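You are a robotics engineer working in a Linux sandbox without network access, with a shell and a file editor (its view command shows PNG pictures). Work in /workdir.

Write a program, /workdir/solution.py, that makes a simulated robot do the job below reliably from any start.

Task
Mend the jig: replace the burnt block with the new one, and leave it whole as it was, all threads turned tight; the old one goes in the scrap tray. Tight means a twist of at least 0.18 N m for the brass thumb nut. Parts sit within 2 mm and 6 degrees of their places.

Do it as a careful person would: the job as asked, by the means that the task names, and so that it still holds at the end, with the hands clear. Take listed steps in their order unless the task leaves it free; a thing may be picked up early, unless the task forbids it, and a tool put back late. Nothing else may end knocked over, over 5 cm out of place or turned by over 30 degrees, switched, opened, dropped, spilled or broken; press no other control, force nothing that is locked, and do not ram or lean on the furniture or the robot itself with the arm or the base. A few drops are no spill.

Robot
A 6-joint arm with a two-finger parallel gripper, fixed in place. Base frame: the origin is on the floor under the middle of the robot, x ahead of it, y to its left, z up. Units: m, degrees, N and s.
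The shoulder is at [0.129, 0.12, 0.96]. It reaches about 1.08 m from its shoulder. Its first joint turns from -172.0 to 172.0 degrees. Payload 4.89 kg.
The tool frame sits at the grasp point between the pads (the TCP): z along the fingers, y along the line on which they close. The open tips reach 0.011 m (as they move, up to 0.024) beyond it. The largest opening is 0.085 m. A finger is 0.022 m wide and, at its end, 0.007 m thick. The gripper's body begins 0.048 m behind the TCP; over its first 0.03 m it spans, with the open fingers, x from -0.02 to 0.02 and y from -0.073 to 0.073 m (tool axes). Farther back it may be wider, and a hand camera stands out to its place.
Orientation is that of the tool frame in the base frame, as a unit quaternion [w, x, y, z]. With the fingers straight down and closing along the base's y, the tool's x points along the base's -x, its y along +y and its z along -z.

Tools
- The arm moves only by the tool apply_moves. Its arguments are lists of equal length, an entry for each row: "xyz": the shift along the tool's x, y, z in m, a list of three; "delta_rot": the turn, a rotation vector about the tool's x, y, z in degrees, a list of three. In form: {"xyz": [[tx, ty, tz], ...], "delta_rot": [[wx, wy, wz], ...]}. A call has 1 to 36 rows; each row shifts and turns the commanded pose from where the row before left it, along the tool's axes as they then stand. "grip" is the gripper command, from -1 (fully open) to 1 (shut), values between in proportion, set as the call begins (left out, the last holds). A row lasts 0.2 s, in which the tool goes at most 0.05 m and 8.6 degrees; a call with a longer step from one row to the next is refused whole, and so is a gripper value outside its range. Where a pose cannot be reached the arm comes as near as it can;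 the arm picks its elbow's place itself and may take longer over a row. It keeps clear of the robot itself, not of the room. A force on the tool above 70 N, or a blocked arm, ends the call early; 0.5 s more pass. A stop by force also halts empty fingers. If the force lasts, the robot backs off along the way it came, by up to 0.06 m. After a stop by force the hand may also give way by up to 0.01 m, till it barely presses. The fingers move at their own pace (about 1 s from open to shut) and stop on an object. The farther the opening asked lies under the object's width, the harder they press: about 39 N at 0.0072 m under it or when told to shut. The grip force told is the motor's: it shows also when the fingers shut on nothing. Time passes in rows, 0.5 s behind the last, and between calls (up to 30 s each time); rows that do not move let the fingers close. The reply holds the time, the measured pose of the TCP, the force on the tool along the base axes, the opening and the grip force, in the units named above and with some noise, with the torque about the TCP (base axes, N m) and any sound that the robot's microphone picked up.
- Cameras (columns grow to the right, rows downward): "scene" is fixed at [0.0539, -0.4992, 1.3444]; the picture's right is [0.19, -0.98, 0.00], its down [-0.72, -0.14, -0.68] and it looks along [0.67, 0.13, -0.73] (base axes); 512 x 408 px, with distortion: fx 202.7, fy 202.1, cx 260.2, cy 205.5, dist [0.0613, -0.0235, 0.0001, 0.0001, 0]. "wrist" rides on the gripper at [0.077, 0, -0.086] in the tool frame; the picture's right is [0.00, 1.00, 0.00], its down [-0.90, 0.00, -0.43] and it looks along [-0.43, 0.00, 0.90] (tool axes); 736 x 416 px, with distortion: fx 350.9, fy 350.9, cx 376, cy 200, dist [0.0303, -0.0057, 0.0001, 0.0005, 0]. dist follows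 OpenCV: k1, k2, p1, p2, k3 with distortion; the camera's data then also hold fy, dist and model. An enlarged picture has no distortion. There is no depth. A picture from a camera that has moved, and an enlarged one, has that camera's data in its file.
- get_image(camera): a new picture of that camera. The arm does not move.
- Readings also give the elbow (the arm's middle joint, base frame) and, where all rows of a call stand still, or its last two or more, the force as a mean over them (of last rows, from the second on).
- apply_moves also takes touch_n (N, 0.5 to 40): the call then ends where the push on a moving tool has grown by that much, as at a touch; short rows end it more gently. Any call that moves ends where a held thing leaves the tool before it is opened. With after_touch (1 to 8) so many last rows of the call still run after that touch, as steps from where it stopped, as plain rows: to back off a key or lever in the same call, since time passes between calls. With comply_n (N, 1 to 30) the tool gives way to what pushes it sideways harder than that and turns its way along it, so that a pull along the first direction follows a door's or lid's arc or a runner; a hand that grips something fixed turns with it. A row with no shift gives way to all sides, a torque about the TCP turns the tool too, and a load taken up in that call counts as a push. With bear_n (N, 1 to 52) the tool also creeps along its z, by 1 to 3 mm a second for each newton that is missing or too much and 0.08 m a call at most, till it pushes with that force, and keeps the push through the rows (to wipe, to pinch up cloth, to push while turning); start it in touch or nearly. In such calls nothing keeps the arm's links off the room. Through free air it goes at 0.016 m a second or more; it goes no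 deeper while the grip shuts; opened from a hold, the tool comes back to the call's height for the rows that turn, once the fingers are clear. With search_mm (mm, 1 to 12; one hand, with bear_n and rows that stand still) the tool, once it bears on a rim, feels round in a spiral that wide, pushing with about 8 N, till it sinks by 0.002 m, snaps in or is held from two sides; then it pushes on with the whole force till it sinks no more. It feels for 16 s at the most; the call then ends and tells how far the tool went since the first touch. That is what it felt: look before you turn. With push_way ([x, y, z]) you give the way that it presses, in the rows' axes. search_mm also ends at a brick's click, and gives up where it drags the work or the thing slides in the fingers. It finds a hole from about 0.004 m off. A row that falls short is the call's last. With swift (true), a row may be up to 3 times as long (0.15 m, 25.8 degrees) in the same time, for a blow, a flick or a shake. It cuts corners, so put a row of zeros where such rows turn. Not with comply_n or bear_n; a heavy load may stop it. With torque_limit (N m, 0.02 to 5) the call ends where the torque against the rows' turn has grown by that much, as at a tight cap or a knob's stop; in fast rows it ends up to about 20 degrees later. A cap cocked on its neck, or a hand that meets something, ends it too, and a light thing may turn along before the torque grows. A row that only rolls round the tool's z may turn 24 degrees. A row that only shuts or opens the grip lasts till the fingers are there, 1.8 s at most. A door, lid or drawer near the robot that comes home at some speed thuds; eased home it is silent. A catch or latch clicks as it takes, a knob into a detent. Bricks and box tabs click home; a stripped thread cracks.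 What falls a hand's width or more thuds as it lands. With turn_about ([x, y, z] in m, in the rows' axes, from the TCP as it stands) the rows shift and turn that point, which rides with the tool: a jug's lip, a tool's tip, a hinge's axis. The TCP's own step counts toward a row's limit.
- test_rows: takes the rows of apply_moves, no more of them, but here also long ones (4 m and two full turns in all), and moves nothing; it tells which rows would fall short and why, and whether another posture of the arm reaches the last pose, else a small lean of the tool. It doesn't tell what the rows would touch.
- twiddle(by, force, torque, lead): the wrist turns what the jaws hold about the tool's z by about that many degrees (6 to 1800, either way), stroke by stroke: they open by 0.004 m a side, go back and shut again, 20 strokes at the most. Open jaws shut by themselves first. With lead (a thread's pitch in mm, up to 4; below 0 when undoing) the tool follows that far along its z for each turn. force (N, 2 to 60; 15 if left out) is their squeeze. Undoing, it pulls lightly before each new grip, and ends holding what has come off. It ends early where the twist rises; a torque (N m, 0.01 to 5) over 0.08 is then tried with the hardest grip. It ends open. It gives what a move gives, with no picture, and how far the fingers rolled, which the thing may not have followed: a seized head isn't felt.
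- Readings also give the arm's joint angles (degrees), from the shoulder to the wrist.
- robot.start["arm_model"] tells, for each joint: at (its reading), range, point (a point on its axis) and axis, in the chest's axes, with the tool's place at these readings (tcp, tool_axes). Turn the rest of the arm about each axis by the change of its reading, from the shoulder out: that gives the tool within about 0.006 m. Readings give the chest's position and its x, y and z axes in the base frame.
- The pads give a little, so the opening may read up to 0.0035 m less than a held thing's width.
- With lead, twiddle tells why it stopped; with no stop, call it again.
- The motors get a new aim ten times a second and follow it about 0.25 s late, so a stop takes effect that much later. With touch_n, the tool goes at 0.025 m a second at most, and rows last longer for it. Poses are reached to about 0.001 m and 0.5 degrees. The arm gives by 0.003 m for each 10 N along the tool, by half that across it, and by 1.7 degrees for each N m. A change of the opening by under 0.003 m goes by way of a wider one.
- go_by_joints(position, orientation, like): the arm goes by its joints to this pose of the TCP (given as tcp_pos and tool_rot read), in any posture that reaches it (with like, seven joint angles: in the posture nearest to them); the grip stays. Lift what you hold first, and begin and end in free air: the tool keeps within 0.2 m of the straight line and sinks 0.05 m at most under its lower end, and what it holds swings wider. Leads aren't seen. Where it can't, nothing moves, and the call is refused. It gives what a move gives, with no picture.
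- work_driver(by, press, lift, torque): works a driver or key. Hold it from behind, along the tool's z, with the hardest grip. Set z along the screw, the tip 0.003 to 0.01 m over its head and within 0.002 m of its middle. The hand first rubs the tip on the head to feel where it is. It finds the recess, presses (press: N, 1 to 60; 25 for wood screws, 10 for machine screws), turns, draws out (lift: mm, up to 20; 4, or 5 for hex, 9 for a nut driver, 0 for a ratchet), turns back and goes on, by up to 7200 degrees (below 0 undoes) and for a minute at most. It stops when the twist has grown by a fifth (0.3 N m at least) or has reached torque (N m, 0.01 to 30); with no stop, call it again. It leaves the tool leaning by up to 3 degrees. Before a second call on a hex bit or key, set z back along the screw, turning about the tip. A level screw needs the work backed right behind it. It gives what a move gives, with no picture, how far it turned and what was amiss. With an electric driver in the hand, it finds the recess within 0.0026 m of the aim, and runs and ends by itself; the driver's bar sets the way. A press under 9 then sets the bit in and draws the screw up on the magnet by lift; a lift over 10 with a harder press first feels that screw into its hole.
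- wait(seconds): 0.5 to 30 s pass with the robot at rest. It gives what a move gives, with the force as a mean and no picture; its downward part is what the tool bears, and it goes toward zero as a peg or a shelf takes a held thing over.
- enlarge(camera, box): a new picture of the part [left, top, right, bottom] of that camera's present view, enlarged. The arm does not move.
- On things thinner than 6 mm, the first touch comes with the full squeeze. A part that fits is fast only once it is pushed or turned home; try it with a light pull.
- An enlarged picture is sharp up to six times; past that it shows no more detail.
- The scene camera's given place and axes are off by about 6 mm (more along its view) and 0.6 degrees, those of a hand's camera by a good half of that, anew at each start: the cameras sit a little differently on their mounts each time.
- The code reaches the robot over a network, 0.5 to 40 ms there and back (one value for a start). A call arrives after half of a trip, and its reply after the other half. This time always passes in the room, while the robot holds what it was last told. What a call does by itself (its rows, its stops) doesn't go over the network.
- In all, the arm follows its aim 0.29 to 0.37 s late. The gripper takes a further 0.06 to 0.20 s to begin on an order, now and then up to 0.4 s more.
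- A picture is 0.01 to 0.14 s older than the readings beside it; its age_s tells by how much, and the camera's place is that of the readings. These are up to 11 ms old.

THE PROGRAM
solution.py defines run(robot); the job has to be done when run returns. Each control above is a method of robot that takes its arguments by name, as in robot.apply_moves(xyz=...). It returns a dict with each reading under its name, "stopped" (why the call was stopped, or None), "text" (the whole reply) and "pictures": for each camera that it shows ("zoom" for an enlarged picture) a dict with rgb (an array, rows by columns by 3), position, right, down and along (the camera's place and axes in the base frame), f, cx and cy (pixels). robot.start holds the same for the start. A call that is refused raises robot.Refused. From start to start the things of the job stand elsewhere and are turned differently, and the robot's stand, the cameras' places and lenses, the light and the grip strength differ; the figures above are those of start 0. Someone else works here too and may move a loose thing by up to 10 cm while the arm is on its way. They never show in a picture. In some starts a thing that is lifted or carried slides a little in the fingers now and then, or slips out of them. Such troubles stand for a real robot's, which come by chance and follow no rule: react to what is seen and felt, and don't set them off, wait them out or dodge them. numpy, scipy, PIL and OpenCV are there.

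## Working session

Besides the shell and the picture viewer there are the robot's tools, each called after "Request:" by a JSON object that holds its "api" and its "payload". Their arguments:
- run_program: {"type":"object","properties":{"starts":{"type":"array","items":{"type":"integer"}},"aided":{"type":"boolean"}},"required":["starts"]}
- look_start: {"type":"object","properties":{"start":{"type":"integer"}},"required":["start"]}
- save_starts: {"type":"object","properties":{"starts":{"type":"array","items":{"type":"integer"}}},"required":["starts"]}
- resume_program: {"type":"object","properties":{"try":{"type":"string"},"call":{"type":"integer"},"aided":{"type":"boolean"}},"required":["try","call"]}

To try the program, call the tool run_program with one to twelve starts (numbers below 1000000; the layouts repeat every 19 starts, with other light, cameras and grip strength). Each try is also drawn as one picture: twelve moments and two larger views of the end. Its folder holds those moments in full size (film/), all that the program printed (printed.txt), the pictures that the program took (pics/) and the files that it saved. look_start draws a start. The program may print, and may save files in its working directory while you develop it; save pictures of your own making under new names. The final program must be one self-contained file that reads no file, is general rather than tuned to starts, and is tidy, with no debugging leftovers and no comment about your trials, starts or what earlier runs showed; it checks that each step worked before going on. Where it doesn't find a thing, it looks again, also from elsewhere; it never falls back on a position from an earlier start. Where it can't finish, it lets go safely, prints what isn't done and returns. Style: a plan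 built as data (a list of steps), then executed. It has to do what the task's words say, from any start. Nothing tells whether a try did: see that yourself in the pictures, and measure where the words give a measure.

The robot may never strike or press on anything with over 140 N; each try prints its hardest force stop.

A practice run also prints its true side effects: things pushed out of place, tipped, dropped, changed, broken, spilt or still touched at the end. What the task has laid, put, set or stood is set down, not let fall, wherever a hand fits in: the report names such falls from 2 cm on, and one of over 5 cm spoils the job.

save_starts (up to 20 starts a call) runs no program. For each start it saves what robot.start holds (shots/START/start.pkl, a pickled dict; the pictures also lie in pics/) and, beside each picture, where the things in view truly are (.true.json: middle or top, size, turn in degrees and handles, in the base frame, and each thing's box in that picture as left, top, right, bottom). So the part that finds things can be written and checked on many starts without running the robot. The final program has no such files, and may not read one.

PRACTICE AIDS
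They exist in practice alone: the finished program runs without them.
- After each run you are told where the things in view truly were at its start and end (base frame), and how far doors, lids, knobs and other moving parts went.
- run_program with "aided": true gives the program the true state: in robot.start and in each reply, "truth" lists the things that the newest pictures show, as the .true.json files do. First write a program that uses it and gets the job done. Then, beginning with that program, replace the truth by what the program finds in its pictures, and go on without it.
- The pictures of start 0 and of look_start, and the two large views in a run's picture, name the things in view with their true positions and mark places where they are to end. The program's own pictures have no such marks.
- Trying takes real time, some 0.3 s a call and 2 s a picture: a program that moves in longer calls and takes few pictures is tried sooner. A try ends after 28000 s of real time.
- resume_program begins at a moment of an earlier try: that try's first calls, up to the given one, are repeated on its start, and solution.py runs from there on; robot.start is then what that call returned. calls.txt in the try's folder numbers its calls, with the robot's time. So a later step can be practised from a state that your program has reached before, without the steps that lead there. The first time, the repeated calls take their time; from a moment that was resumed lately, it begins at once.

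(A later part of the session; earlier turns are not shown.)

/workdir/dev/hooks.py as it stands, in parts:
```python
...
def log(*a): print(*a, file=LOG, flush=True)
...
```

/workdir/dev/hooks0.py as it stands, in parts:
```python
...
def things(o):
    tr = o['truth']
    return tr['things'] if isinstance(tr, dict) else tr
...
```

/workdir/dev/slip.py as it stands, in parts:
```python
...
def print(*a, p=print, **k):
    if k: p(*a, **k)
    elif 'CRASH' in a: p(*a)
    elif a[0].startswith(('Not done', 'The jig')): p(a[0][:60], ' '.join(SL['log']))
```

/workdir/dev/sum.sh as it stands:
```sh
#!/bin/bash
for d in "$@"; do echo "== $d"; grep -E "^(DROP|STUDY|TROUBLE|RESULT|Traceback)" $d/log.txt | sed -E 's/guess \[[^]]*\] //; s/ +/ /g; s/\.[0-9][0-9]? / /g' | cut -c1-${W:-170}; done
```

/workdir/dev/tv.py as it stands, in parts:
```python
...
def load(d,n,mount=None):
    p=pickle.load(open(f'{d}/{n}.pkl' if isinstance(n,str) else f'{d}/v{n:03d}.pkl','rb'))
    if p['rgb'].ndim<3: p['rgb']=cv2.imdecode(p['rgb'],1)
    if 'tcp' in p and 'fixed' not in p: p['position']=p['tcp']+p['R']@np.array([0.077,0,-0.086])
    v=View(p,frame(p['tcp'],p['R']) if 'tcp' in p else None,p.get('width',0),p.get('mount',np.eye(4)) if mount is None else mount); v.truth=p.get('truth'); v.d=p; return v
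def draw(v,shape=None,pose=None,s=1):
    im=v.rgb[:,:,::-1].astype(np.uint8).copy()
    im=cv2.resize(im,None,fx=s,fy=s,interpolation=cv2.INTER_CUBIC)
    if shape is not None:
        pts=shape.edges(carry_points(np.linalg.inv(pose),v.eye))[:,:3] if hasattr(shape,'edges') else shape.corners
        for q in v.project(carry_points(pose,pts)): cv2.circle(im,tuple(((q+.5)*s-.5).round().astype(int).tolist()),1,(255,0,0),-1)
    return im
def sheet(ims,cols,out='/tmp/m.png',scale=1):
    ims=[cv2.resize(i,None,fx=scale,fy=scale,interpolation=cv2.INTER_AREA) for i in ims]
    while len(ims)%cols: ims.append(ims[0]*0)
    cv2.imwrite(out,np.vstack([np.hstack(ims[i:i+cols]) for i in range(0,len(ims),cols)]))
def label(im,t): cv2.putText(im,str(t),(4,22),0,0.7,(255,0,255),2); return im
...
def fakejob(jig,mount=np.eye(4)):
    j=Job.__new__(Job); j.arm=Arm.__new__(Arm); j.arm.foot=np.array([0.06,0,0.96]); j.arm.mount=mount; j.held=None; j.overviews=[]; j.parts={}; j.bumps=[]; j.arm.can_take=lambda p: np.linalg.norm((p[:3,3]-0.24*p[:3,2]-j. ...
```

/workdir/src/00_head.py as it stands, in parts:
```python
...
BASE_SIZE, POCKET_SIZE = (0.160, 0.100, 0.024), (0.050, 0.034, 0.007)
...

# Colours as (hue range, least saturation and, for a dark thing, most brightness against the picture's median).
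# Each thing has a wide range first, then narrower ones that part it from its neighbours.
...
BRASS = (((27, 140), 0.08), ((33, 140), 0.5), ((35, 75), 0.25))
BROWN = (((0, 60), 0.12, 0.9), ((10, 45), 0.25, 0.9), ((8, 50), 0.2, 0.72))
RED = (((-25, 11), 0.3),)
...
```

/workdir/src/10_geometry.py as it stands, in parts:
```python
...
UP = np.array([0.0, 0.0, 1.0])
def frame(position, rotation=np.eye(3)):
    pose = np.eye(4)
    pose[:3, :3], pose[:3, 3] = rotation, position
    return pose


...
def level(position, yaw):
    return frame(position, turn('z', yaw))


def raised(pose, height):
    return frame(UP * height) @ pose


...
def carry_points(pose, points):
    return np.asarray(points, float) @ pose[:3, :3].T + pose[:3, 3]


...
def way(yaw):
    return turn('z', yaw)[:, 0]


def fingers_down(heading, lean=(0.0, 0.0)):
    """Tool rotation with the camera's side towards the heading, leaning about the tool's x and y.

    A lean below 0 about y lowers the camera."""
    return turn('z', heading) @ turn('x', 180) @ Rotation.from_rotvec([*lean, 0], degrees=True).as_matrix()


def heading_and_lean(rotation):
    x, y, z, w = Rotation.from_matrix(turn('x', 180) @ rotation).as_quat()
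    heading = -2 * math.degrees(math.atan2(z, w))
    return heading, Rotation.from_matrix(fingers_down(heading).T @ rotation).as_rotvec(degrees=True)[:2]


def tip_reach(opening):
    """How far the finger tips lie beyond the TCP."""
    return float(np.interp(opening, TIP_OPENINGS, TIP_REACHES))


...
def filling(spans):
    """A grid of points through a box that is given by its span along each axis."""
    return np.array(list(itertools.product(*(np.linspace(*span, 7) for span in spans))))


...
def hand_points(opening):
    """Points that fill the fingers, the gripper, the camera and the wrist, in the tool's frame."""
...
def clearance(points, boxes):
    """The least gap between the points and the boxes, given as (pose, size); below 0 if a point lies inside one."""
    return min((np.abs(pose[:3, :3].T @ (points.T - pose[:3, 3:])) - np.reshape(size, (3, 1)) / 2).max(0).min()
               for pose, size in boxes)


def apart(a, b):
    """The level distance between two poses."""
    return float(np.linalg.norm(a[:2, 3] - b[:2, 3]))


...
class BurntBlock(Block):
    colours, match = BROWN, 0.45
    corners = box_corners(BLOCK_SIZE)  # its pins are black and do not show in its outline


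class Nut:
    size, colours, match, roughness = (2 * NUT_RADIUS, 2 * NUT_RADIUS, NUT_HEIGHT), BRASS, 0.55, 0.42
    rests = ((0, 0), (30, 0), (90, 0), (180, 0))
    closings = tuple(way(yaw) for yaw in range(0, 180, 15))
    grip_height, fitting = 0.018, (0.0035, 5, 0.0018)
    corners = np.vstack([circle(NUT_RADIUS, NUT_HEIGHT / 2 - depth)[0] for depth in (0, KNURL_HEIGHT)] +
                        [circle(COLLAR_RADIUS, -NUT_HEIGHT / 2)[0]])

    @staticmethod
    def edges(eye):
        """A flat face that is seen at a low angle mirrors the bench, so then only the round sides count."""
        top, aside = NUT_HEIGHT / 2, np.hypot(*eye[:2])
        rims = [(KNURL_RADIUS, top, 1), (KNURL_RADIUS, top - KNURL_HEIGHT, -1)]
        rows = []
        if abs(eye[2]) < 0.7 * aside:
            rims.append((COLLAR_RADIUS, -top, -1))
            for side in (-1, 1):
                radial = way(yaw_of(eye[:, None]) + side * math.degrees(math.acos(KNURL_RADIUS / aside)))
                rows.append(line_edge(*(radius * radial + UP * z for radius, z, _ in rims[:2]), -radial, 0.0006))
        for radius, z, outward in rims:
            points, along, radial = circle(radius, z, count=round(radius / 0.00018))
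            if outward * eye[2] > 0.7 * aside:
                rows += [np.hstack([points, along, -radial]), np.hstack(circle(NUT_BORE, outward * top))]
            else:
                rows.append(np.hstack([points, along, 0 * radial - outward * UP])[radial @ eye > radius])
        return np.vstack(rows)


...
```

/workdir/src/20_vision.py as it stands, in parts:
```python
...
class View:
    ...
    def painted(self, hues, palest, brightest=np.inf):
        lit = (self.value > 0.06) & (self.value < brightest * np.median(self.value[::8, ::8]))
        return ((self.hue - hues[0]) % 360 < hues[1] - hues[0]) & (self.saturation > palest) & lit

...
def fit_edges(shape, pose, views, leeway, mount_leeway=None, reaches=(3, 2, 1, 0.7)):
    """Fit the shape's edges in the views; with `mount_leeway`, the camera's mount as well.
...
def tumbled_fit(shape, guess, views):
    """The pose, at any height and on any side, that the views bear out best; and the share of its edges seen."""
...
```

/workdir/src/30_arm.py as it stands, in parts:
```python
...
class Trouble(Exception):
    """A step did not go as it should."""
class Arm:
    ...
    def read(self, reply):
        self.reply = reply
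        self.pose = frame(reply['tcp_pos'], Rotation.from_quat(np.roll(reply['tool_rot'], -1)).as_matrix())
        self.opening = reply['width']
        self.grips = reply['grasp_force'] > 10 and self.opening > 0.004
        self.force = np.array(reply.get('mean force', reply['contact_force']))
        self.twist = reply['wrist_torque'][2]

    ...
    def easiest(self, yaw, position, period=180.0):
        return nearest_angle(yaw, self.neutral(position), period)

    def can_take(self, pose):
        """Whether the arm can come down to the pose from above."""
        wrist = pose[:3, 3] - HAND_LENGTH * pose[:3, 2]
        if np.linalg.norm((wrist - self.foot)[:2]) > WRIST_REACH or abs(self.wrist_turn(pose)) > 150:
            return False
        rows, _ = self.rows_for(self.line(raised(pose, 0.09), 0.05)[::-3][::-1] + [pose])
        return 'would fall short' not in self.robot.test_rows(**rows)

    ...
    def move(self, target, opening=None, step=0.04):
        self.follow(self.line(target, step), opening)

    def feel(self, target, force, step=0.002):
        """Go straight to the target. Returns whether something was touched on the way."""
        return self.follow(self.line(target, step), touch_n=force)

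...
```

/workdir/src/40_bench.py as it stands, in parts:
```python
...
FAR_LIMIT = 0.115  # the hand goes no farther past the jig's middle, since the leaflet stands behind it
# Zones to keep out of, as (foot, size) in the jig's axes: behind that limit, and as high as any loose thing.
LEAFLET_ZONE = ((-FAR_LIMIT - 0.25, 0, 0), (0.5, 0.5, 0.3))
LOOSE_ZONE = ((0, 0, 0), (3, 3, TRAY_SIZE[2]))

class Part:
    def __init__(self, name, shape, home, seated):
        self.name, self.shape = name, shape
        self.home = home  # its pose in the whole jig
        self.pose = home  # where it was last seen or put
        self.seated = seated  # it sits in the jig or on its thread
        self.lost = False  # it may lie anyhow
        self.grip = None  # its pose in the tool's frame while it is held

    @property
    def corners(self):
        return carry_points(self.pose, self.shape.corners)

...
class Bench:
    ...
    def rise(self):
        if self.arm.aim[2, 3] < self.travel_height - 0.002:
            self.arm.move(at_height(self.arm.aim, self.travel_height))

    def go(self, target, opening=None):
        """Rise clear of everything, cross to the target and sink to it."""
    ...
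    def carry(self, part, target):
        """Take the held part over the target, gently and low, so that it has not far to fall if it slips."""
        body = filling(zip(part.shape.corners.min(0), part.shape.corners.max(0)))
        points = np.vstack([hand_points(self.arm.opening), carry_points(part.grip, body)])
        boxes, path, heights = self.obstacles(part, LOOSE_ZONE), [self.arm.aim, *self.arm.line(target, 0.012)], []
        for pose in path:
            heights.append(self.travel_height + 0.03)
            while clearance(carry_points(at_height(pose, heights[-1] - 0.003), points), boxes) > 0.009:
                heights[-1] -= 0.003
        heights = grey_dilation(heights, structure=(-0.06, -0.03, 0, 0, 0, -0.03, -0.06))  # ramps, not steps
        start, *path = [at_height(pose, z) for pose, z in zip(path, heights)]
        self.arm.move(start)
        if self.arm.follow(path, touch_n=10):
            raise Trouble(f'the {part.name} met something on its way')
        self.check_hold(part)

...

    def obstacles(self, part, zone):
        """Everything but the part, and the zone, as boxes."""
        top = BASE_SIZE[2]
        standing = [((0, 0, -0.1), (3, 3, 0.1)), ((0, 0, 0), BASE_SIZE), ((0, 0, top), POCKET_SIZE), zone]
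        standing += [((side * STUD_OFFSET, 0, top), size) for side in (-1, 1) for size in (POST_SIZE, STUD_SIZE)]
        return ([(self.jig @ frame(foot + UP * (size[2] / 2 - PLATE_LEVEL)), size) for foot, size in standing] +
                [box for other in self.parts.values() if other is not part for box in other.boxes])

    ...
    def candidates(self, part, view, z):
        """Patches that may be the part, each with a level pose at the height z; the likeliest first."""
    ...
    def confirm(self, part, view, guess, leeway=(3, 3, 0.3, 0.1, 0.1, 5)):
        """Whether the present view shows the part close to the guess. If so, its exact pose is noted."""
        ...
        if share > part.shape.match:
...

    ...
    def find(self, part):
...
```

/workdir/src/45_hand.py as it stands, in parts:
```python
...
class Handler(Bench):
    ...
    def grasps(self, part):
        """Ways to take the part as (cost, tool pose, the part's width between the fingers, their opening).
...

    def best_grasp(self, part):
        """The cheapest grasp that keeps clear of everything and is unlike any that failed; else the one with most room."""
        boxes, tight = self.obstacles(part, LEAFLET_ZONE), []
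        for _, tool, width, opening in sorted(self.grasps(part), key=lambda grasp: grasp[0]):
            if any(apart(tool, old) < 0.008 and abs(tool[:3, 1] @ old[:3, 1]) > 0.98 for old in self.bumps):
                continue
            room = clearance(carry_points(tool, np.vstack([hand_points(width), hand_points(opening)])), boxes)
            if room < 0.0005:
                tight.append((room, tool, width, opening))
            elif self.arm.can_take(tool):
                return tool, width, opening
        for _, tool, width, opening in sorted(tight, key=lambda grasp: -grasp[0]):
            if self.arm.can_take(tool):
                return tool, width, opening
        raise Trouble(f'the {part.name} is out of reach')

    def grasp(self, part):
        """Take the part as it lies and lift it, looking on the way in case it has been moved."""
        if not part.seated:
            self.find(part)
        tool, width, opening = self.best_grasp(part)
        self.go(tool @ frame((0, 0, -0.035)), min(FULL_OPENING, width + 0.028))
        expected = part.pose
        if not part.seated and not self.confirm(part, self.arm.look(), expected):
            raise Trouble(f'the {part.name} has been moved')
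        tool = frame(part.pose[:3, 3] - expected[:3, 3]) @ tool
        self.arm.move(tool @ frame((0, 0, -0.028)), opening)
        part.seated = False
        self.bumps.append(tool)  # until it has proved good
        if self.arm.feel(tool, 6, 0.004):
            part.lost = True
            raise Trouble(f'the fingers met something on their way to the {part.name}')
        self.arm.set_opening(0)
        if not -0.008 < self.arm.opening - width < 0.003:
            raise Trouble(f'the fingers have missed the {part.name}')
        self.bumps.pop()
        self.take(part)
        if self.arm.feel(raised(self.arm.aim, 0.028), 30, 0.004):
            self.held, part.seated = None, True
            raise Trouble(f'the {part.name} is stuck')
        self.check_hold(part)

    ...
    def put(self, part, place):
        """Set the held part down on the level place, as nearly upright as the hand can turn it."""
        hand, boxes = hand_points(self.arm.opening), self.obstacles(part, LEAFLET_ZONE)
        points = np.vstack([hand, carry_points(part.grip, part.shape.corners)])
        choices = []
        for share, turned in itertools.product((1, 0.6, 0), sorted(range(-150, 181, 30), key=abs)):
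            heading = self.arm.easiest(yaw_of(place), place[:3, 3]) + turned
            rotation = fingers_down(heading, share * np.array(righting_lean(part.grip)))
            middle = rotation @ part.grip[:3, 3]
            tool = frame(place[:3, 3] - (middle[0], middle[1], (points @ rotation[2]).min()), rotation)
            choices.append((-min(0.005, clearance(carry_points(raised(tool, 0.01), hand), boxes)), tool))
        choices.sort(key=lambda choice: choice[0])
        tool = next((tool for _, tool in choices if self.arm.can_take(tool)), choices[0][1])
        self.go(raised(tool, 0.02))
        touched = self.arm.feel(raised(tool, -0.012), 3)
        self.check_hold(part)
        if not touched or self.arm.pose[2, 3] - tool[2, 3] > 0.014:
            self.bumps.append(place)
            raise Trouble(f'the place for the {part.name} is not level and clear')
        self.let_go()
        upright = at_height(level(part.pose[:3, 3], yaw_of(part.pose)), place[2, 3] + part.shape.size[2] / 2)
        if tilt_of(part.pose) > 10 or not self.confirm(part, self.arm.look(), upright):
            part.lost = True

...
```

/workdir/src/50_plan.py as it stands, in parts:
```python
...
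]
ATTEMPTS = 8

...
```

Request:
{"api": "run_program", "payload": {"starts": [0,2,5,6,8,9,13,14,15,16,17,18], "aided": true}}

```text
start 0: the program ran to its end; ended at 1089 s after 666 calls; force stops 0; side effects: none; picture: runs/028_start0/film.png
truly, at the start (base frame, m): orange clamp plate middle [0.65, -0.61, 0.797], turned 180.0 degrees; new block middle [0.507, -0.483, 0.765], turned -163.0 degrees; brass thumb nut middle [0.698, -0.61, 0.81], turned -180.0 degrees; brass thumb nut middle [0.602, -0.61, 0.81], turned -180.0 degrees; scrap tray top [0.463, -0.743, 0.754], turned -177.0 degrees
truly, at the end (base frame, m): orange clamp plate middle [0.65, -0.61, 0.797], turned 180.0 degrees; new block middle [0.65, -0.61, 0.789], turned 0.0 degrees; brass thumb nut middle [0.698, -0.61, 0.81], turned -76.0 degrees; brass thumb nut middle [0.602, -0.61, 0.81], turned 116.0 degrees; burnt block middle [0.464, -0.743, 0.769], turned -177.0 degrees; scrap tray top [0.463, -0.743, 0.754], turned -177.0 degrees; scrap tray middle [0.463, -0.743, 0.765], turned -177.0 degrees
The jig is mended. r nut ok 148s r nut ok 169s plate ok 78s block ok 82s block ok 112s

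start 2: the program ran to its end; ended at 1030 s after 629 calls; force stops 0; side effects: none; picture: runs/028_start2/film.png
truly, at the start (base frame, m): orange clamp plate middle [0.7, -0.51, 0.797], turned 180.0 degrees; new block middle [0.669, -0.386, 0.765], turned 41.0 degrees; brass thumb nut middle [0.748, -0.51, 0.81], turned -180.0 degrees; brass thumb nut middle [0.652, -0.51, 0.81], turned -180.0 degrees; scrap tray top [0.428, -0.646, 0.754], turned 173.0 degrees
truly, at the end (base frame, m): orange clamp plate middle [0.7, -0.51, 0.797], turned -180.0 degrees; new block middle [0.7, -0.51, 0.789], turned 0.0 degrees; brass thumb nut middle [0.748, -0.51, 0.81], turned -172.0 degrees; brass thumb nut middle [0.652, -0.51, 0.81], turned -57.0 degrees; burnt block middle [0.429, -0.646, 0.769], turned 173.0 degrees; scrap tray top [0.428, -0.646, 0.754], turned 172.0 degrees; scrap tray middle [0.428, -0.646, 0.765], turned 172.0 degrees
The jig is mended. r nut ok 156s plate ok 63s plate ok 76s r nut ok 289s

start 5: the program ran to its end; ended at 1069 s after 663 calls; force stops 0; side effects: none; picture: runs/028_start5/film.png
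truly, at the start (base frame, m): orange clamp plate middle [0.65, -0.51, 0.797], turned 180.0 degrees; new block middle [0.411, -0.593, 0.765], turned -137.0 degrees; brass thumb nut middle [0.698, -0.51, 0.81], turned -180.0 degrees; brass thumb nut middle [0.602, -0.51, 0.81], turned -180.0 degrees; burnt block middle [0.65, -0.51, 0.789], turned 180.0 degrees; scrap tray top [0.296, -0.572, 0.754], turned 175.0 degrees; scrap tray middle [0.296, -0.572, 0.765], turned 175.0 degrees
truly, at the end (base frame, m): orange clamp plate middle [0.65, -0.51, 0.797], turned 180.0 degrees; new block middle [0.65, -0.51, 0.789], turned 0.0 degrees; brass thumb nut middle [0.698, -0.51, 0.81], turned -111.0 degrees; brass thumb nut middle [0.602, -0.51, 0.81], turned 94.0 degrees; burnt block middle [0.297, -0.572, 0.769], turned 176.0 degrees; scrap tray top [0.296, -0.572, 0.754], turned 175.0 degrees; scrap tray middle [0.296, -0.572, 0.765], turned 175.0 degrees
The jig is mended. r nut ok 142s r nut ok 188s plate ok 68s block ok 85s plate ok 161s

start 6: the program ran to its end; ended at 1034 s after 630 calls; force stops 0; side effects: none; picture: runs/028_start6/film.png
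truly, at the start (base frame, m): orange clamp plate middle [0.82, 0.24, 0.797], turned -135.0 degrees; new block middle [0.74, 0.107, 0.765], turned 51.0 degrees; brass thumb nut middle [0.854, 0.274, 0.81], turned -135.0 degrees; brass thumb nut middle [0.786, 0.206, 0.81], turned -135.0 degrees; scrap tray top [0.66, -0.016, 0.754], turned -99.0 degrees
truly, at the end (base frame, m): orange clamp plate middle [0.82, 0.24, 0.797], turned -135.0 degrees; new block middle [0.82, 0.24, 0.789], turned 45.0 degrees; brass thumb nut middle [0.854, 0.274, 0.81], turned -135.0 degrees; brass thumb nut middle [0.786, 0.206, 0.81], turned 109.0 degrees; burnt block middle [0.66, -0.015, 0.769], turned -98.0 degrees; scrap tray top [0.66, -0.016, 0.754], turned -99.0 degrees; scrap tray middle [0.66, -0.016, 0.765], turned -99.0 degrees
The jig is mended. plate ok 60s block ok 76s plate ok 75s r nut ok 277s r nut ok 170s

start 8: the program ran to its end; ended at 593 s after 342 calls; force stops 0; side effects: none; picture: runs/028_start8/film.png
truly, at the start (base frame, m): orange clamp plate middle [0.65, -0.51, 0.797], turned 180.0 degrees; new block middle [0.519, -0.374, 0.765], turned 96.0 degrees; brass thumb nut middle [0.698, -0.51, 0.81], turned -180.0 degrees; brass thumb nut middle [0.602, -0.51, 0.81], turned -180.0 degrees; burnt block middle [0.65, -0.51, 0.789], turned 180.0 degrees; scrap tray top [0.472, -0.591, 0.754], turned 103.0 degrees; scrap tray middle [0.472, -0.591, 0.765], turned 103.0 degrees
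truly, at the end (base frame, m): orange clamp plate middle [0.65, -0.51, 0.797], turned -180.0 degrees; new block middle [0.519, -0.374, 0.765], turned 96.0 degrees; brass thumb nut middle [0.465, -0.519, 0.764], turned -146.0 degrees; brass thumb nut middle [0.649, -0.407, 0.757], turned 144.0 degrees; burnt block middle [0.65, -0.51, 0.789], turned 180.0 degrees; scrap tray top [0.483, -0.596, 0.754], turned 103.0 degrees; scrap tray middle [0.483, -0.596, 0.765], turned 103.0 degrees
Not done: take off the far nut; take off the plate; put the  r nut ok 144s r nut FAIL 389s

start 9: the program ran to its end; ended at 510 s after 310 calls; force stops 0; side effects: none; picture: runs/028_start9/film.png
truly, at the start (base frame, m): orange clamp plate middle [0.6, -0.56, 0.797], turned 180.0 degrees; new block middle [0.604, -0.68, 0.765], turned 76.0 degrees; brass thumb nut middle [0.648, -0.56, 0.81], turned -180.0 degrees; brass thumb nut middle [0.552, -0.56, 0.81], turned -180.0 degrees; burnt block middle [0.6, -0.56, 0.789], turned 180.0 degrees; scrap tray top [0.303, -0.649, 0.754], turned 154.0 degrees; scrap tray middle [0.303, -0.649, 0.765], turned 154.0 degrees
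truly, at the end (base frame, m): orange clamp plate middle [0.359, -0.489, 0.755], turned 180.0 degrees; new block middle [0.604, -0.68, 0.765], turned 76.0 degrees; brass thumb nut middle [0.507, -0.457, 0.757], turned 105.0 degrees; brass thumb nut middle [0.599, -0.456, 0.757], turned -135.0 degrees; burnt block middle [0.492, -0.497, 0.762], turned -101.0 degrees; scrap tray top [0.303, -0.649, 0.754], turned 154.0 degrees; scrap tray middle [0.303, -0.649, 0.765], turned 154.0 degrees
Not done: put the burnt block in the scrap tray; fit the new r nut ok 153s block FAIL 167s

start 13: the program ran to its end; ended at 1054 s after 654 calls; force stops 0; side effects: none; picture: runs/028_start13/film.png
truly, at the start (base frame, m): orange clamp plate middle [0.785, 0.134, 0.797], turned -135.0 degrees; new block middle [0.723, 0.224, 0.765], turned -50.0 degrees; brass thumb nut middle [0.819, 0.168, 0.81], turned -135.0 degrees; brass thumb nut middle [0.751, 0.1, 0.81], turned -135.0 degrees; burnt block middle [0.785, 0.134, 0.789], turned -135.0 degrees; scrap tray top [0.687, -0.118, 0.754], turned -142.0 degrees
truly, at the end (base frame, m): orange clamp plate middle [0.785, 0.134, 0.797], turned -135.0 degrees; new block middle [0.785, 0.134, 0.789], turned 45.0 degrees; brass thumb nut middle [0.819, 0.168, 0.81], turned -131.0 degrees; brass thumb nut middle [0.751, 0.1, 0.81], turned -81.0 degrees; burnt block middle [0.687, -0.117, 0.769], turned -142.0 degrees; scrap tray top [0.687, -0.118, 0.754], turned -142.0 degrees; scrap tray middle [0.687, -0.118, 0.765], turned -142.0 degrees
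The jig is mended. plate ok 102s block ok 79s plate ok 81s ok 297s

start 14: the program ran to its end; ended at 1123 s after 659 calls; force stops 0; side effects: none; picture: runs/028_start14/film.png
truly, at the start (base frame, m): orange clamp plate middle [0.6, -0.61, 0.797], turned 180.0 degrees; new block middle [0.375, -0.676, 0.765], turned -55.0 degrees; brass thumb nut middle [0.648, -0.61, 0.81], turned -180.0 degrees; brass thumb nut middle [0.552, -0.61, 0.81], turned -180.0 degrees; burnt block middle [0.6, -0.61, 0.789], turned 180.0 degrees; scrap tray top [0.434, -0.49, 0.754], turned 61.0 degrees; scrap tray middle [0.434, -0.49, 0.765], turned 61.0 degrees
truly, at the end (base frame, m): orange clamp plate middle [0.6, -0.61, 0.797], turned -180.0 degrees; new block middle [0.6, -0.61, 0.789], turned -180.0 degrees; brass thumb nut middle [0.648, -0.61, 0.81], turned 107.0 degrees; brass thumb nut middle [0.552, -0.61, 0.81], turned 63.0 degrees; burnt block middle [0.435, -0.49, 0.769], turned 61.0 degrees; scrap tray top [0.434, -0.49, 0.754], turned 61.0 degrees; scrap tray middle [0.434, -0.49, 0.765], turned 61.0 degrees
The jig is mended. r nut ok 162s plate ok 83s block ok 81s block ok 116s plate ok 88s

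start 15: the program ran to its end; ended at 1085 s after 664 calls; force stops 0; side effects: none; picture: runs/028_start15/film.png
truly, at the start (base frame, m): orange clamp plate middle [0.65, -0.56, 0.797], turned 180.0 degrees; new block middle [0.476, -0.659, 0.765], turned -133.0 degrees; brass thumb nut middle [0.698, -0.56, 0.81], turned -180.0 degrees; brass thumb nut middle [0.602, -0.56, 0.81], turned -180.0 degrees; burnt block middle [0.65, -0.56, 0.789], turned 180.0 degrees; scrap tray top [0.482, -0.466, 0.754], turned -112.0 degrees; scrap tray middle [0.482, -0.466, 0.765], turned -112.0 degrees
truly, at the end (base frame, m): orange clamp plate middle [0.65, -0.56, 0.797], turned -180.0 degrees; new block middle [0.65, -0.56, 0.789], turned 0.0 degrees; brass thumb nut middle [0.698, -0.56, 0.81], turned -78.0 degrees; brass thumb nut middle [0.602, -0.56, 0.81], turned -89.0 degrees; burnt block middle [0.482, -0.468, 0.769], turned 68.0 degrees; scrap tray top [0.482, -0.466, 0.754], turned -112.0 degrees; scrap tray middle [0.482, -0.466, 0.765], turned -112.0 degrees
The jig is mended. r nut ok 169s plate ok 114s block ok 91s plate ok 87s r nut ok 213s

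start 16: the program ran to its end; ended at 1010 s after 587 calls; force stops 0; side effects: none; picture: runs/028_start16/film.png
truly, at the start (base frame, m): orange clamp plate middle [0.65, -0.56, 0.797], turned 180.0 degrees; new block middle [0.476, -0.627, 0.765], turned 122.0 degrees; brass thumb nut middle [0.698, -0.56, 0.81], turned -180.0 degrees; brass thumb nut middle [0.602, -0.56, 0.81], turned -180.0 degrees; burnt block middle [0.65, -0.56, 0.789], turned 180.0 degrees; scrap tray top [0.365, -0.61, 0.754], turned -102.0 degrees; scrap tray middle [0.365, -0.61, 0.765], turned -102.0 degrees
truly, at the end (base frame, m): orange clamp plate middle [0.65, -0.56, 0.797], turned 180.0 degrees; new block middle [0.65, -0.56, 0.789], turned -180.0 degrees; brass thumb nut middle [0.698, -0.56, 0.81], turned -45.0 degrees; brass thumb nut middle [0.602, -0.56, 0.81], turned 177.0 degrees; burnt block middle [0.365, -0.61, 0.769], turned 78.0 degrees; scrap tray top [0.365, -0.61, 0.754], turned -102.0 degrees; scrap tray middle [0.365, -0.61, 0.765], turned -102.0 degrees
The jig is mended. r nut ok 164s r nut ok 161s plate ok 74s block ok 85s r nut ok 178s

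start 17: the program ran to its end; ended at 1315 s after 795 calls; force stops 0; side effects: none; picture: runs/028_start17/film.png
truly, at the start (base frame, m): orange clamp plate middle [0.6, -0.51, 0.797], turned 180.0 degrees; new block middle [0.545, -0.417, 0.765], turned 64.0 degrees; brass thumb nut middle [0.648, -0.51, 0.81], turned -180.0 degrees; brass thumb nut middle [0.552, -0.51, 0.81], turned -180.0 degrees; burnt block middle [0.6, -0.51, 0.789], turned 180.0 degrees; scrap tray top [0.26, -0.587, 0.754], turned -167.0 degrees; scrap tray middle [0.26, -0.587, 0.765], turned -167.0 degrees
truly, at the end (base frame, m): orange clamp plate middle [0.6, -0.51, 0.797], turned -180.0 degrees; new block middle [0.6, -0.51, 0.789], turned 0.0 degrees; brass thumb nut middle [0.648, -0.51, 0.81], turned -28.0 degrees; brass thumb nut middle [0.552, -0.51, 0.81], turned 54.0 degrees; burnt block middle [0.261, -0.588, 0.769], turned -167.0 degrees; scrap tray top [0.26, -0.587, 0.754], turned -167.0 degrees; scrap tray middle [0.26, -0.587, 0.765], turned -167.0 degrees
The jig is mended. r nut ok 189s ok 164s plate ok 71s block ok 89s block ok 299s

start 18: the program ran to its end; ended at 481 s after 309 calls; force stops 0; side effects: none; picture: runs/028_start18/film.png
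truly, at the start (base frame, m): orange clamp plate middle [0.65, -0.56, 0.797], turned 180.0 degrees; new block middle [0.642, -0.398, 0.765], turned 99.0 degrees; brass thumb nut middle [0.698, -0.56, 0.81], turned -180.0 degrees; brass thumb nut middle [0.602, -0.56, 0.81], turned -180.0 degrees; burnt block middle [0.65, -0.56, 0.789], turned 180.0 degrees; scrap tray top [0.448, -0.616, 0.754], turned 77.0 degrees
truly, at the end (base frame, m): orange clamp plate middle [0.649, -0.641, 0.755], turned 180.0 degrees; new block middle [0.642, -0.398, 0.765], turned 99.0 degrees; brass thumb nut middle [0.647, -0.475, 0.757], turned 104.0 degrees; brass thumb nut middle [0.559, -0.459, 0.757], turned 105.0 degrees; burnt block middle [0.65, -0.56, 0.789], turned 180.0 degrees; scrap tray top [0.448, -0.616, 0.754], turned 77.0 degrees; scrap tray middle [0.448, -0.616, 0.765], turned 77.0 degrees
Not done: take off the plate; put the burnt block in the scr plate FAIL 224s
```

```bash
cd /workdir; for s in 8 9 18; do echo == $s; tac runs/028_start$s/log.txt | sed '/^DROP/q' | tac | grep -E "^(DROP|STUDY|TROUBLE)|grasp.feel|grasp.set_op" | sed -E 's/ +/ /g; s/\.[0-9][0-9]? / /g; s/guess \[[^]]*\]//; s/T\[[^]]*\]//; s/grasp.//; s/.follow//' | cut -c1-135 | head -16; done; cat > /tmp/a.py <<'E'
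exec(open('dev/tv.py').read())
ims=[]
for s in (8,9,18):
    d='runs/028_start%d'%s; L=open(d+'/log.txt').read().split('\n'); i=max(k for k,l in enumerate(L) if l.startswith('DROP'))
    ns=[int(l.split()[1]) for l in L[i:] if l.startswith('   view') and 'study.look_from' in l]
    for n in (ns[0],ns[2],ns[-1]):
        v=load(d,n); ims.append(label(cv2.resize(draw(v),(552,312)),'s%d v%d'%(s,n)))
sheet(ims,3)
E
python3 /tmp/a.py
```

```text
== 8
DROP far nut view 26 t 294
TROUBLE dropped
STUDY far nut view 33 True  got [ 481 -511 764.15] tilt 90 true ([0.481, -0.512, 0.764], 90, [0.749, 0.779])
168 t336 feel r8 p[ 493 -508 791.3] h-221 l[21 14.2] F[-0 -0 1. ]  w44 g0 stopped in row 8: TOUCH
TROUBLE the fingers met something on their way to the far nut
STUDY far nut view 42 True  got [ 481 -511 763.65] tilt 90 true ([0.482, -0.511, 0.764], 90, [0.75, 0.778])
194 t375 feel r8 p[ 490 -498 784.7] h-218 l[34. 0.] F[0 0 2.4]  w44 g1 
195 t376 set_opening r1 p[ 489 -501. 797.8] h-218 l[35 -0.6] F[-5 -0 22. ]  w0 g29 
TROUBLE the fingers have missed the far nut
STUDY far nut view 60 True  got [ 469 -509 764.18] tilt 90 true ([0.47, -0.51, 0.764], 90, [0.745, 0.783])
232 t426 feel r7 p[ 472 -495 785.9] h-227 l[ 28 -23.2] F[0 2 4.9]  w35 g1 
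233 t428 set_opening r1 p[ 471 -495 789.1] h-227 l[ 29 -23.6] F[-2 1 11. ]  w24 g38 
234 t429 feel r8 p[ 471 -495 796.7] h-227 l[ 28 -23.2] F[0. 0 0.2]  w0 g31 stopped in row 6: the held thing left the tool; the commande
TROUBLE stopped in row 6: the held thing left the tool; the commanded pose is now the measured one
STUDY far nut view 69 True  got [ 464 -519 764.09] tilt 91 true ([0.465, -0.519, 0.764], 90, [0.744, 0.783])
260 t473 feel r7 p[ 465. -518 802.8] h-236 l[-0 0.1] F[ 0 -0 2.1]  w36 g0 stopped in row 4: TOUCH
== 9
DROP burnt block view 27 t 357
TROUBLE dropped
STUDY burnt block view 34 True  got [ 497 -498 761.75] tilt 90 true ([0.492, -0.497, 0.762], 90, [0.75, 0.774])
TROUBLE the burnt block has been moved
STUDY burnt block view 47 True  got [ 497 -498 761.69] tilt 90 true ([0.492, -0.497, 0.762], 90, [0.75, 0.774])
TROUBLE the burnt block has been moved
STUDY burnt block view 60 True  got [ 497 -498 761.61] tilt 90 true ([0.492, -0.497, 0.762], 90, [0.75, 0.774])
TROUBLE the burnt block has been moved
TROUBLE the burnt block has been moved
TROUBLE the burnt block has been moved
TROUBLE the burnt block has been moved
TROUBLE the burnt block has been moved
== 18
DROP plate view 18 t 262
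TROUBLE dropped
STUDY plate view 25 True  got [ 648 -640 755.48] tilt 0 true ([0.649, -0.641, 0.755], 0, [0.75, 0.76])
149 t294 feel r7 p[ 689 -641 792.7] h-180 l[-0 0.2] F[ 0 -0 1.2]  w60 g0 stopped in row 5: TOUCH
TROUBLE the fingers met something on their way to the plate
STUDY plate view 34 True  got [ 648 -640 755.48] tilt 0 true ([0.649, -0.641, 0.755], 0, [0.75, 0.76])
175 t325 feel r8 p[ 671 -641 795.4] h-180 l[ -0 -25. ] F[-0 -0 1.1]  w60 g0 stopped in row 5: TOUCH
TROUBLE the fingers met something on their way to the plate
STUDY plate view 43 True  got [ 648 -640 755.48] tilt 0 true ([0.649, -0.641, 0.755], 0, [0.75, 0.76])
201 t356 feel r8 p[ 669 -641 792.9] h-180 l[ 0 -0. ] F[-0 -1 1.8]  w60 g0 stopped in row 5: TOUCH
TROUBLE the fingers met something on their way to the plate
STUDY plate view 52 True  got [ 648 -640 755.48] tilt 0 true ([0.649, -0.641, 0.755], 0, [0.75, 0.76])
227 t386 feel r7 p[ 650 -641 795.6] h-180 l[ 0 -25. ] F[-0 0 0.3]  w60 g0 stopped in row 4: TOUCH
TROUBLE the fingers met something on their way to the plate
STUDY plate view 61 True  got [ 648 -640 755.48] tilt 0 true ([0.649, -0.641, 0.755], 0, [0.75, 0.76])
253 t416 feel r8 p[ 648 -641 792.8] h-180 l[-0. -0.1] F[0 1 0.9]  w60 g1 stopped in row 5: TOUCH
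```

View /tmp/m.png

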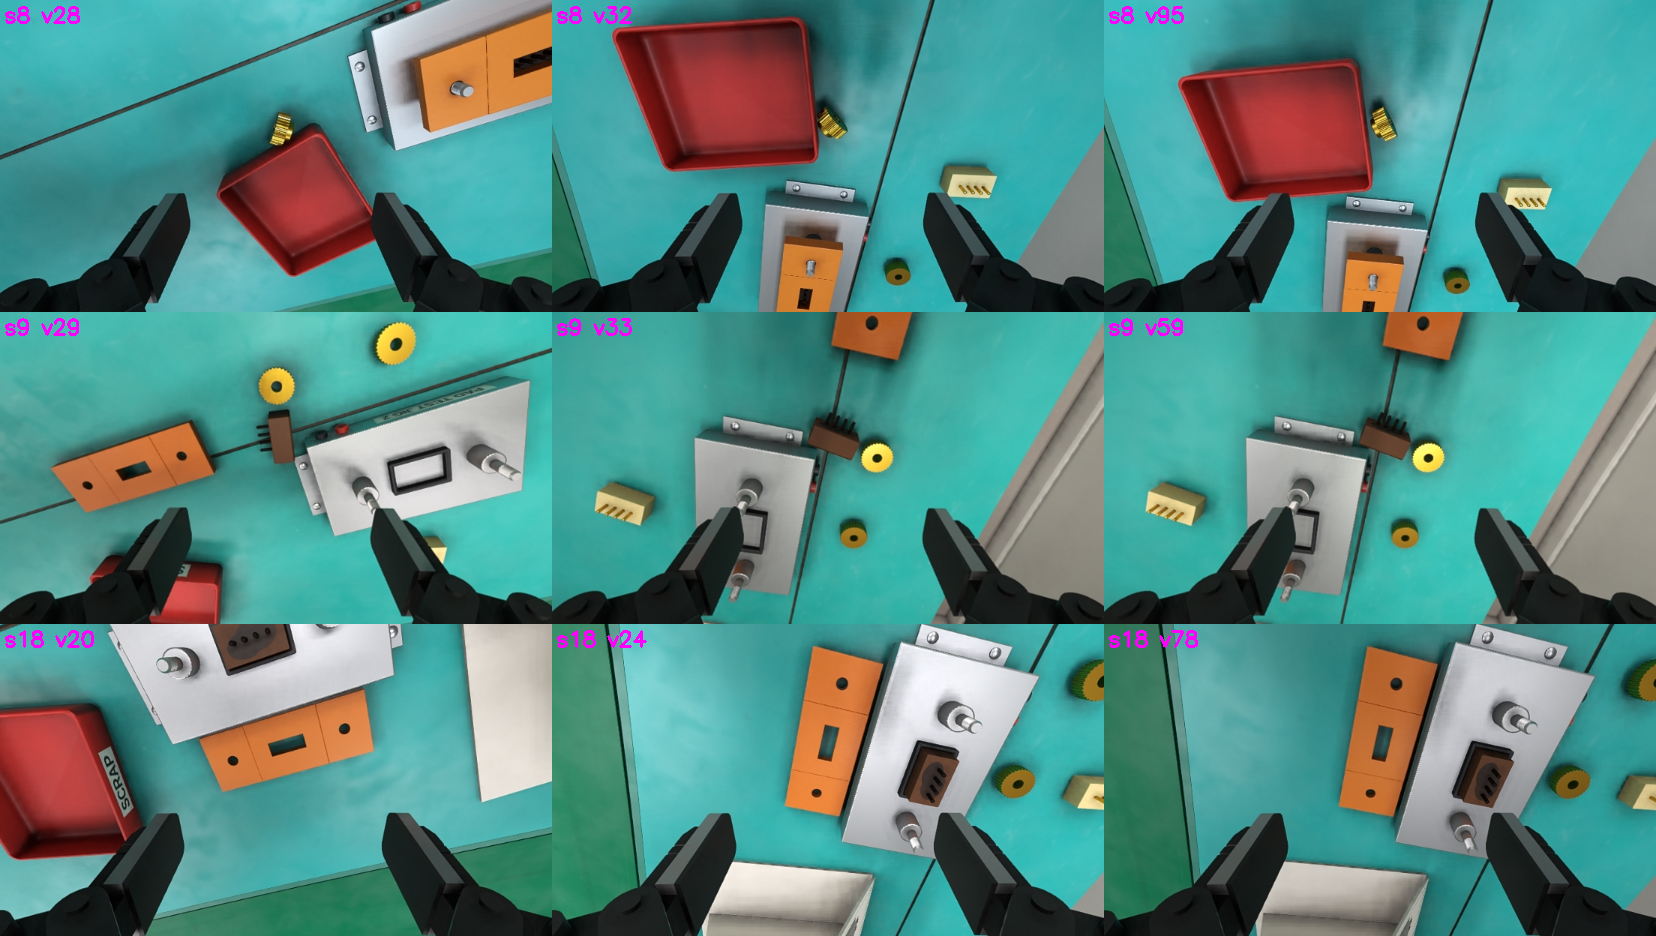

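```bash
cd /workdir; grep -B3 "has been moved" runs/028_start9/log.txt | grep -E "view|edges" | cut -c1-130 | head -9; cat > /tmp/a.py <<'E'
exec(open('dev/tv.py').read())
d='runs/028_start9'; L=open(d+'/log.txt').read().split('\n')
ns=[int(l.split()[1]) for l in L if l.startswith('   view') and 'grasp.confirm.look_closer' in l]
ims=[]
for n in (ns[0],ns[-1]):
    v=load(d,n); p=v.d['parts']['burnt block'][0]; print(np.percentile(v.value,[25,50,75,90]))
    ims+=[cv2.resize(draw(v,BurntBlock,p),(552,312)), cv2.resize(np.dstack([v.painted(*BROWN[0])*255]*3).astype(np.uint8),(552,312))]
sheet(ims,2)
E
python3 /tmp/a.py
```

```text
   view 35 scrap.grasp.look
   view 36 grasp.confirm.look_closer
   edges BurntBlock at [ 497.73 -498.24  761.59] yaw -101.0 moved [-0.23 -0.16  0.15  0.    0.    0.35] share 0.43
   view 48 scrap.grasp.look
   view 49 grasp.confirm.look_closer
   edges BurntBlock at [ 497.73 -498.39  761.94] yaw -101.0 moved [ 0.06  0.25  0.16 -0.   -0.    0.21] share 0.43
   view 61 scrap.grasp.look
   view 62 grasp.confirm.look_closer
   edges BurntBlock at [ 497.85 -498.55  761.92] yaw -101.0 moved [0.03 0.31 0.12 0.   0.   0.19] share 0.42
[0.34 0.64 0.69 0.86]
[0.29 0.45 0.56 0.62]
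```

View /tmp/m.png

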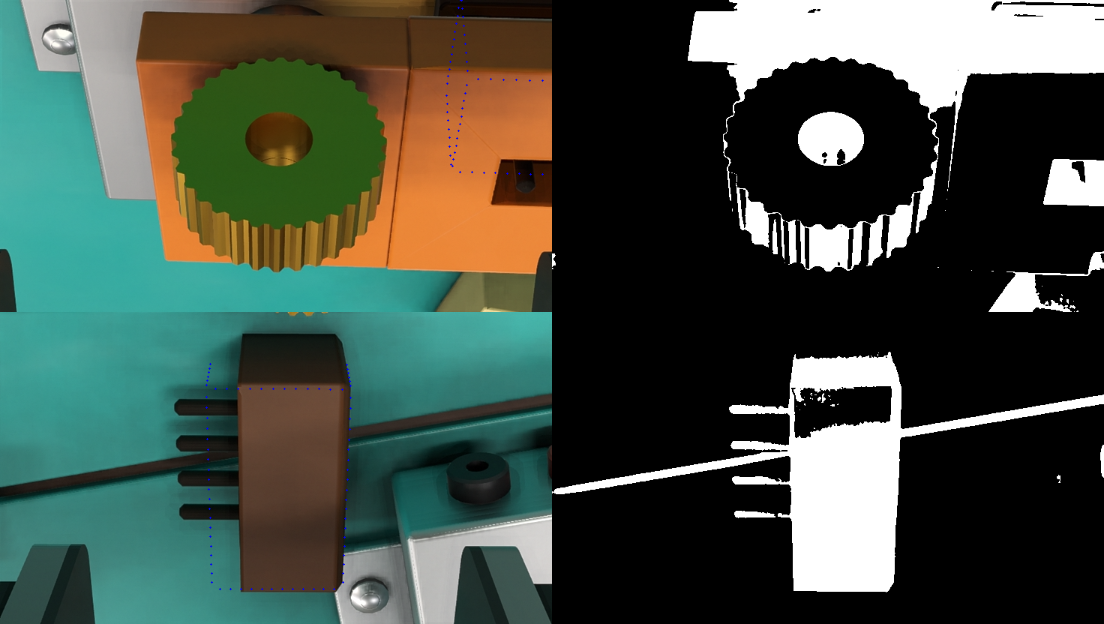

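```bash
cd /workdir; python3 - <<'E'
def sub(f, a, b):
    s = open(f).read(); assert s.count(a) == 1, (f, a, s.count(a)); open(f, 'w').write(s.replace(a, b))
sub('src/00_head.py', "most brightness against the picture's median", "most brightness against the picture's bright parts")
sub('src/00_head.py', "((8, 50), 0.2, 0.72))", "((8, 50), 0.2, 0.65))")
sub('src/20_vision.py', "np.median(self.value[::8, ::8])", "np.percentile(self.value[::8, ::8], 85)")
sub('src/10_geometry.py', "BROWN, 0.45", "BROWN, 0.5")
sub('src/10_geometry.py', "closings = tuple(way(yaw) for yaw in range(0, 180, 15))", "closings = (*(way(yaw) for yaw in range(0, 180, 15)), UP)")
f='src/40_bench.py'
sub(f, "in the jig's axes: behind that limit, and as high as any loose thing.\n", "in the jig's axes: behind that limit, the bench, and the height of loose things.\n")
sub(f, "LOOSE_ZONE = ((0, 0, 0)", "BENCH_ZONE = ((0, 0, -0.1), (3, 3, 0.1))\nLOOSE_ZONE = ((0, 0, 0)")
sub(f, '''part, zone):
        """Everything but the part, and the zone, as boxes."""''', '''part, *zones):
        """Everything but the part, and the zones, as boxes."""''')
sub(f, "[((0, 0, -0.1), (3, 3, 0.1)), ((0, 0, 0), BASE_SIZE), ((0, 0, top), POCKET_SIZE), zone]", "[((0, 0, 0), BASE_SIZE), ((0, 0, top), POCKET_SIZE), *zones]")
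sub(f, '''        body = filling(zip(part.shape.corners.min(0), part.shape.corners.max(0)))
        points = np.vstack([hand_points(self.arm.opening), carry_points(part.grip, body)])
''', '''        points = np.vstack([hand_points(self.arm.opening), carry_points(part.grip, part.body)])
''')
sub(f, '''        self.grip = None  # its pose in the tool's frame while it is held
''', '''        self.grip = None  # its pose in the tool's frame while it is held
        self.body = filling(zip(shape.corners.min(0), shape.corners.max(0)))
''')
f='src/45_hand.py'
s = open(f).read()
a, b = s.index("    def best_grasp"), s.index("        self.go(tool @ frame((0, 0, -0.035))")
s = s[:a] + '''    def best_grasp(self, part):
        """The cheapest grasp that keeps clear of everything and is unlike any that failed; or None."""
        boxes = self.obstacles(part, BENCH_ZONE, LEAFLET_ZONE)
        for _, tool, width, opening in sorted(self.grasps(part), key=lambda grasp: grasp[0]):
            failed = any(apart(tool, old) < 0.008 and abs(tool[:3, 1] @ old[:3, 1]) > 0.98 for old in self.bumps)
            hand = carry_points(tool, np.vstack([hand_points(width), hand_points(opening)]))
            if not failed and clearance(hand, boxes) > 0.0005 and self.arm.can_take(tool):
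                return tool, width, opening
        return None

    def slide_clear(self, part):
        """Press lightly on the part with shut fingers and slide it away from what hems it in."""
        boxes, body = self.obstacles(part, LEAFLET_ZONE), carry_points(part.pose, part.body) + UP * 0.003
        yaw = max(range(0, 360, 20), key=lambda yaw: sum(clearance(body + far * way(yaw), boxes) for far in (0.01, 0.03)))
        middle = part.pose[:3, 3]
        tool = frame(middle + UP * tip_reach(0), fingers_down(self.arm.easiest(yaw + 90, middle)))
        self.go(raised(tool, body[:, 2].max() - middle[2] + 0.01), 0)
        part.lost, self.bumps = True, []
        if self.arm.feel(tool, 4):
            self.arm.move(raised(self.arm.aim, -0.0015))
            self.arm.feel(frame(0.03 * way(yaw)) @ self.arm.aim, 20, 0.004)
        self.rise()

    def grasp(self, part):
        """Take the part as it lies and lift it, looking on the way in case it has been moved."""
        if not part.seated:
            self.find(part)
        chosen = self.best_grasp(part)
        if chosen is None:
            self.slide_clear(part)
            raise Trouble(f'there was no room to take the {part.name}')
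        tool, width, opening = chosen
        self.bumps.append(tool)  # until it has proved good
''' + s[b:]
s = s.replace('''        self.bumps.append(tool)  # until it has proved good
        if self.arm.feel(tool, 6''', '''        if self.arm.feel(tool, 6''')
s = s.replace("hand_points(self.arm.opening), self.obstacles(part, LEAFLET_ZONE)", "hand_points(self.arm.opening), self.obstacles(part, BENCH_ZONE, LEAFLET_ZONE)")
open(f, 'w').write(s)
sub('src/50_plan.py', "ATTEMPTS = 8", "ATTEMPTS = 10")
E
cat > /tmp/a.py <<'E'
exec(open('dev/tv.py').read())
def job(v):
    j = fakejob(v.d['jig'])
    shapes = {'near nut':Nut,'far nut':Nut,'plate':Plate,'burnt block':BurntBlock,'new block':Block,'tray':Tray}
    for k,(pose,grip,seated) in v.d['parts'].items(): j.parts[k]=Part(k,shapes[k],pose,False)
    return j
for n in (36,49):
    v=load('runs/028_start9',n); print('confirm',fit_edges(BurntBlock,v.d['parts']['burnt block'][0],[v],(3,3,.3,.1,.1,5))[1])
for n in (28,35,42):
    v=load('runs/027_start2',n); j=job(v); print(n,[g[:2,3].round(3) for g,_ in j.candidates(j.parts['burnt block'],v,0.77)])
for s,n,g in ((8,38,(.445,-.596)),(8,51,(.518,-.375)),(2,41,(.668,-.385))):
    vs=[load('runs/027_start%d'%s,k) for k in (n-4,n-2,n)]; print(tumbled_fit(BurntBlock,level((*g,.77),0),vs)[1])
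for s,n,name in ((8,34,'far nut'),(9,35,'burnt block'),(18,26,'plate')):
    v=load('runs/028_start%d'%s,n); j=job(v); p=j.parts[name]
    for k in range(3):
        t0=time.time(); g=j.best_grasp(p)
        if g is None: print(s,name,'none %.1fs'%(time.time()-t0)); break
        tool,w,o=g; print(s,name,heading_and_lean(tool[:3,:3]),'w %.1f o %.1f'%(w*1e3,o*1e3),'%.1fs'%(time.time()-t0)); j.bumps.append(tool)
E
python3 /tmp/a.py
```

```text
confirm 0.696078431372549
confirm 0.6862745098039216
28 [array([ 0.57, -0.54]), array([ 0.57, -0.54]), array([ 0.57, -0.54]), array([ 0.59, -0.61])]
35 [array([ 0.57, -0.54]), array([ 0.46, -0.69])]
42 [array([ 0.57, -0.54]), array([ 0.57, -0.54]), array([ 0.57, -0.54])]
0.5890804597701149
0.5555555555555556
0.16319444444444445
8 far nut none 7.2s
9 burnt block (-191.01268872917828, array([-0.48, -0.  ])) w 40.0 o 56.0 0.1s
9 burnt block (-10.907048568449792, array([  0.49, -25.  ])) w 40.0 o 56.0 0.2s
9 burnt block none 0.1s
18 plate none 2.1s
```

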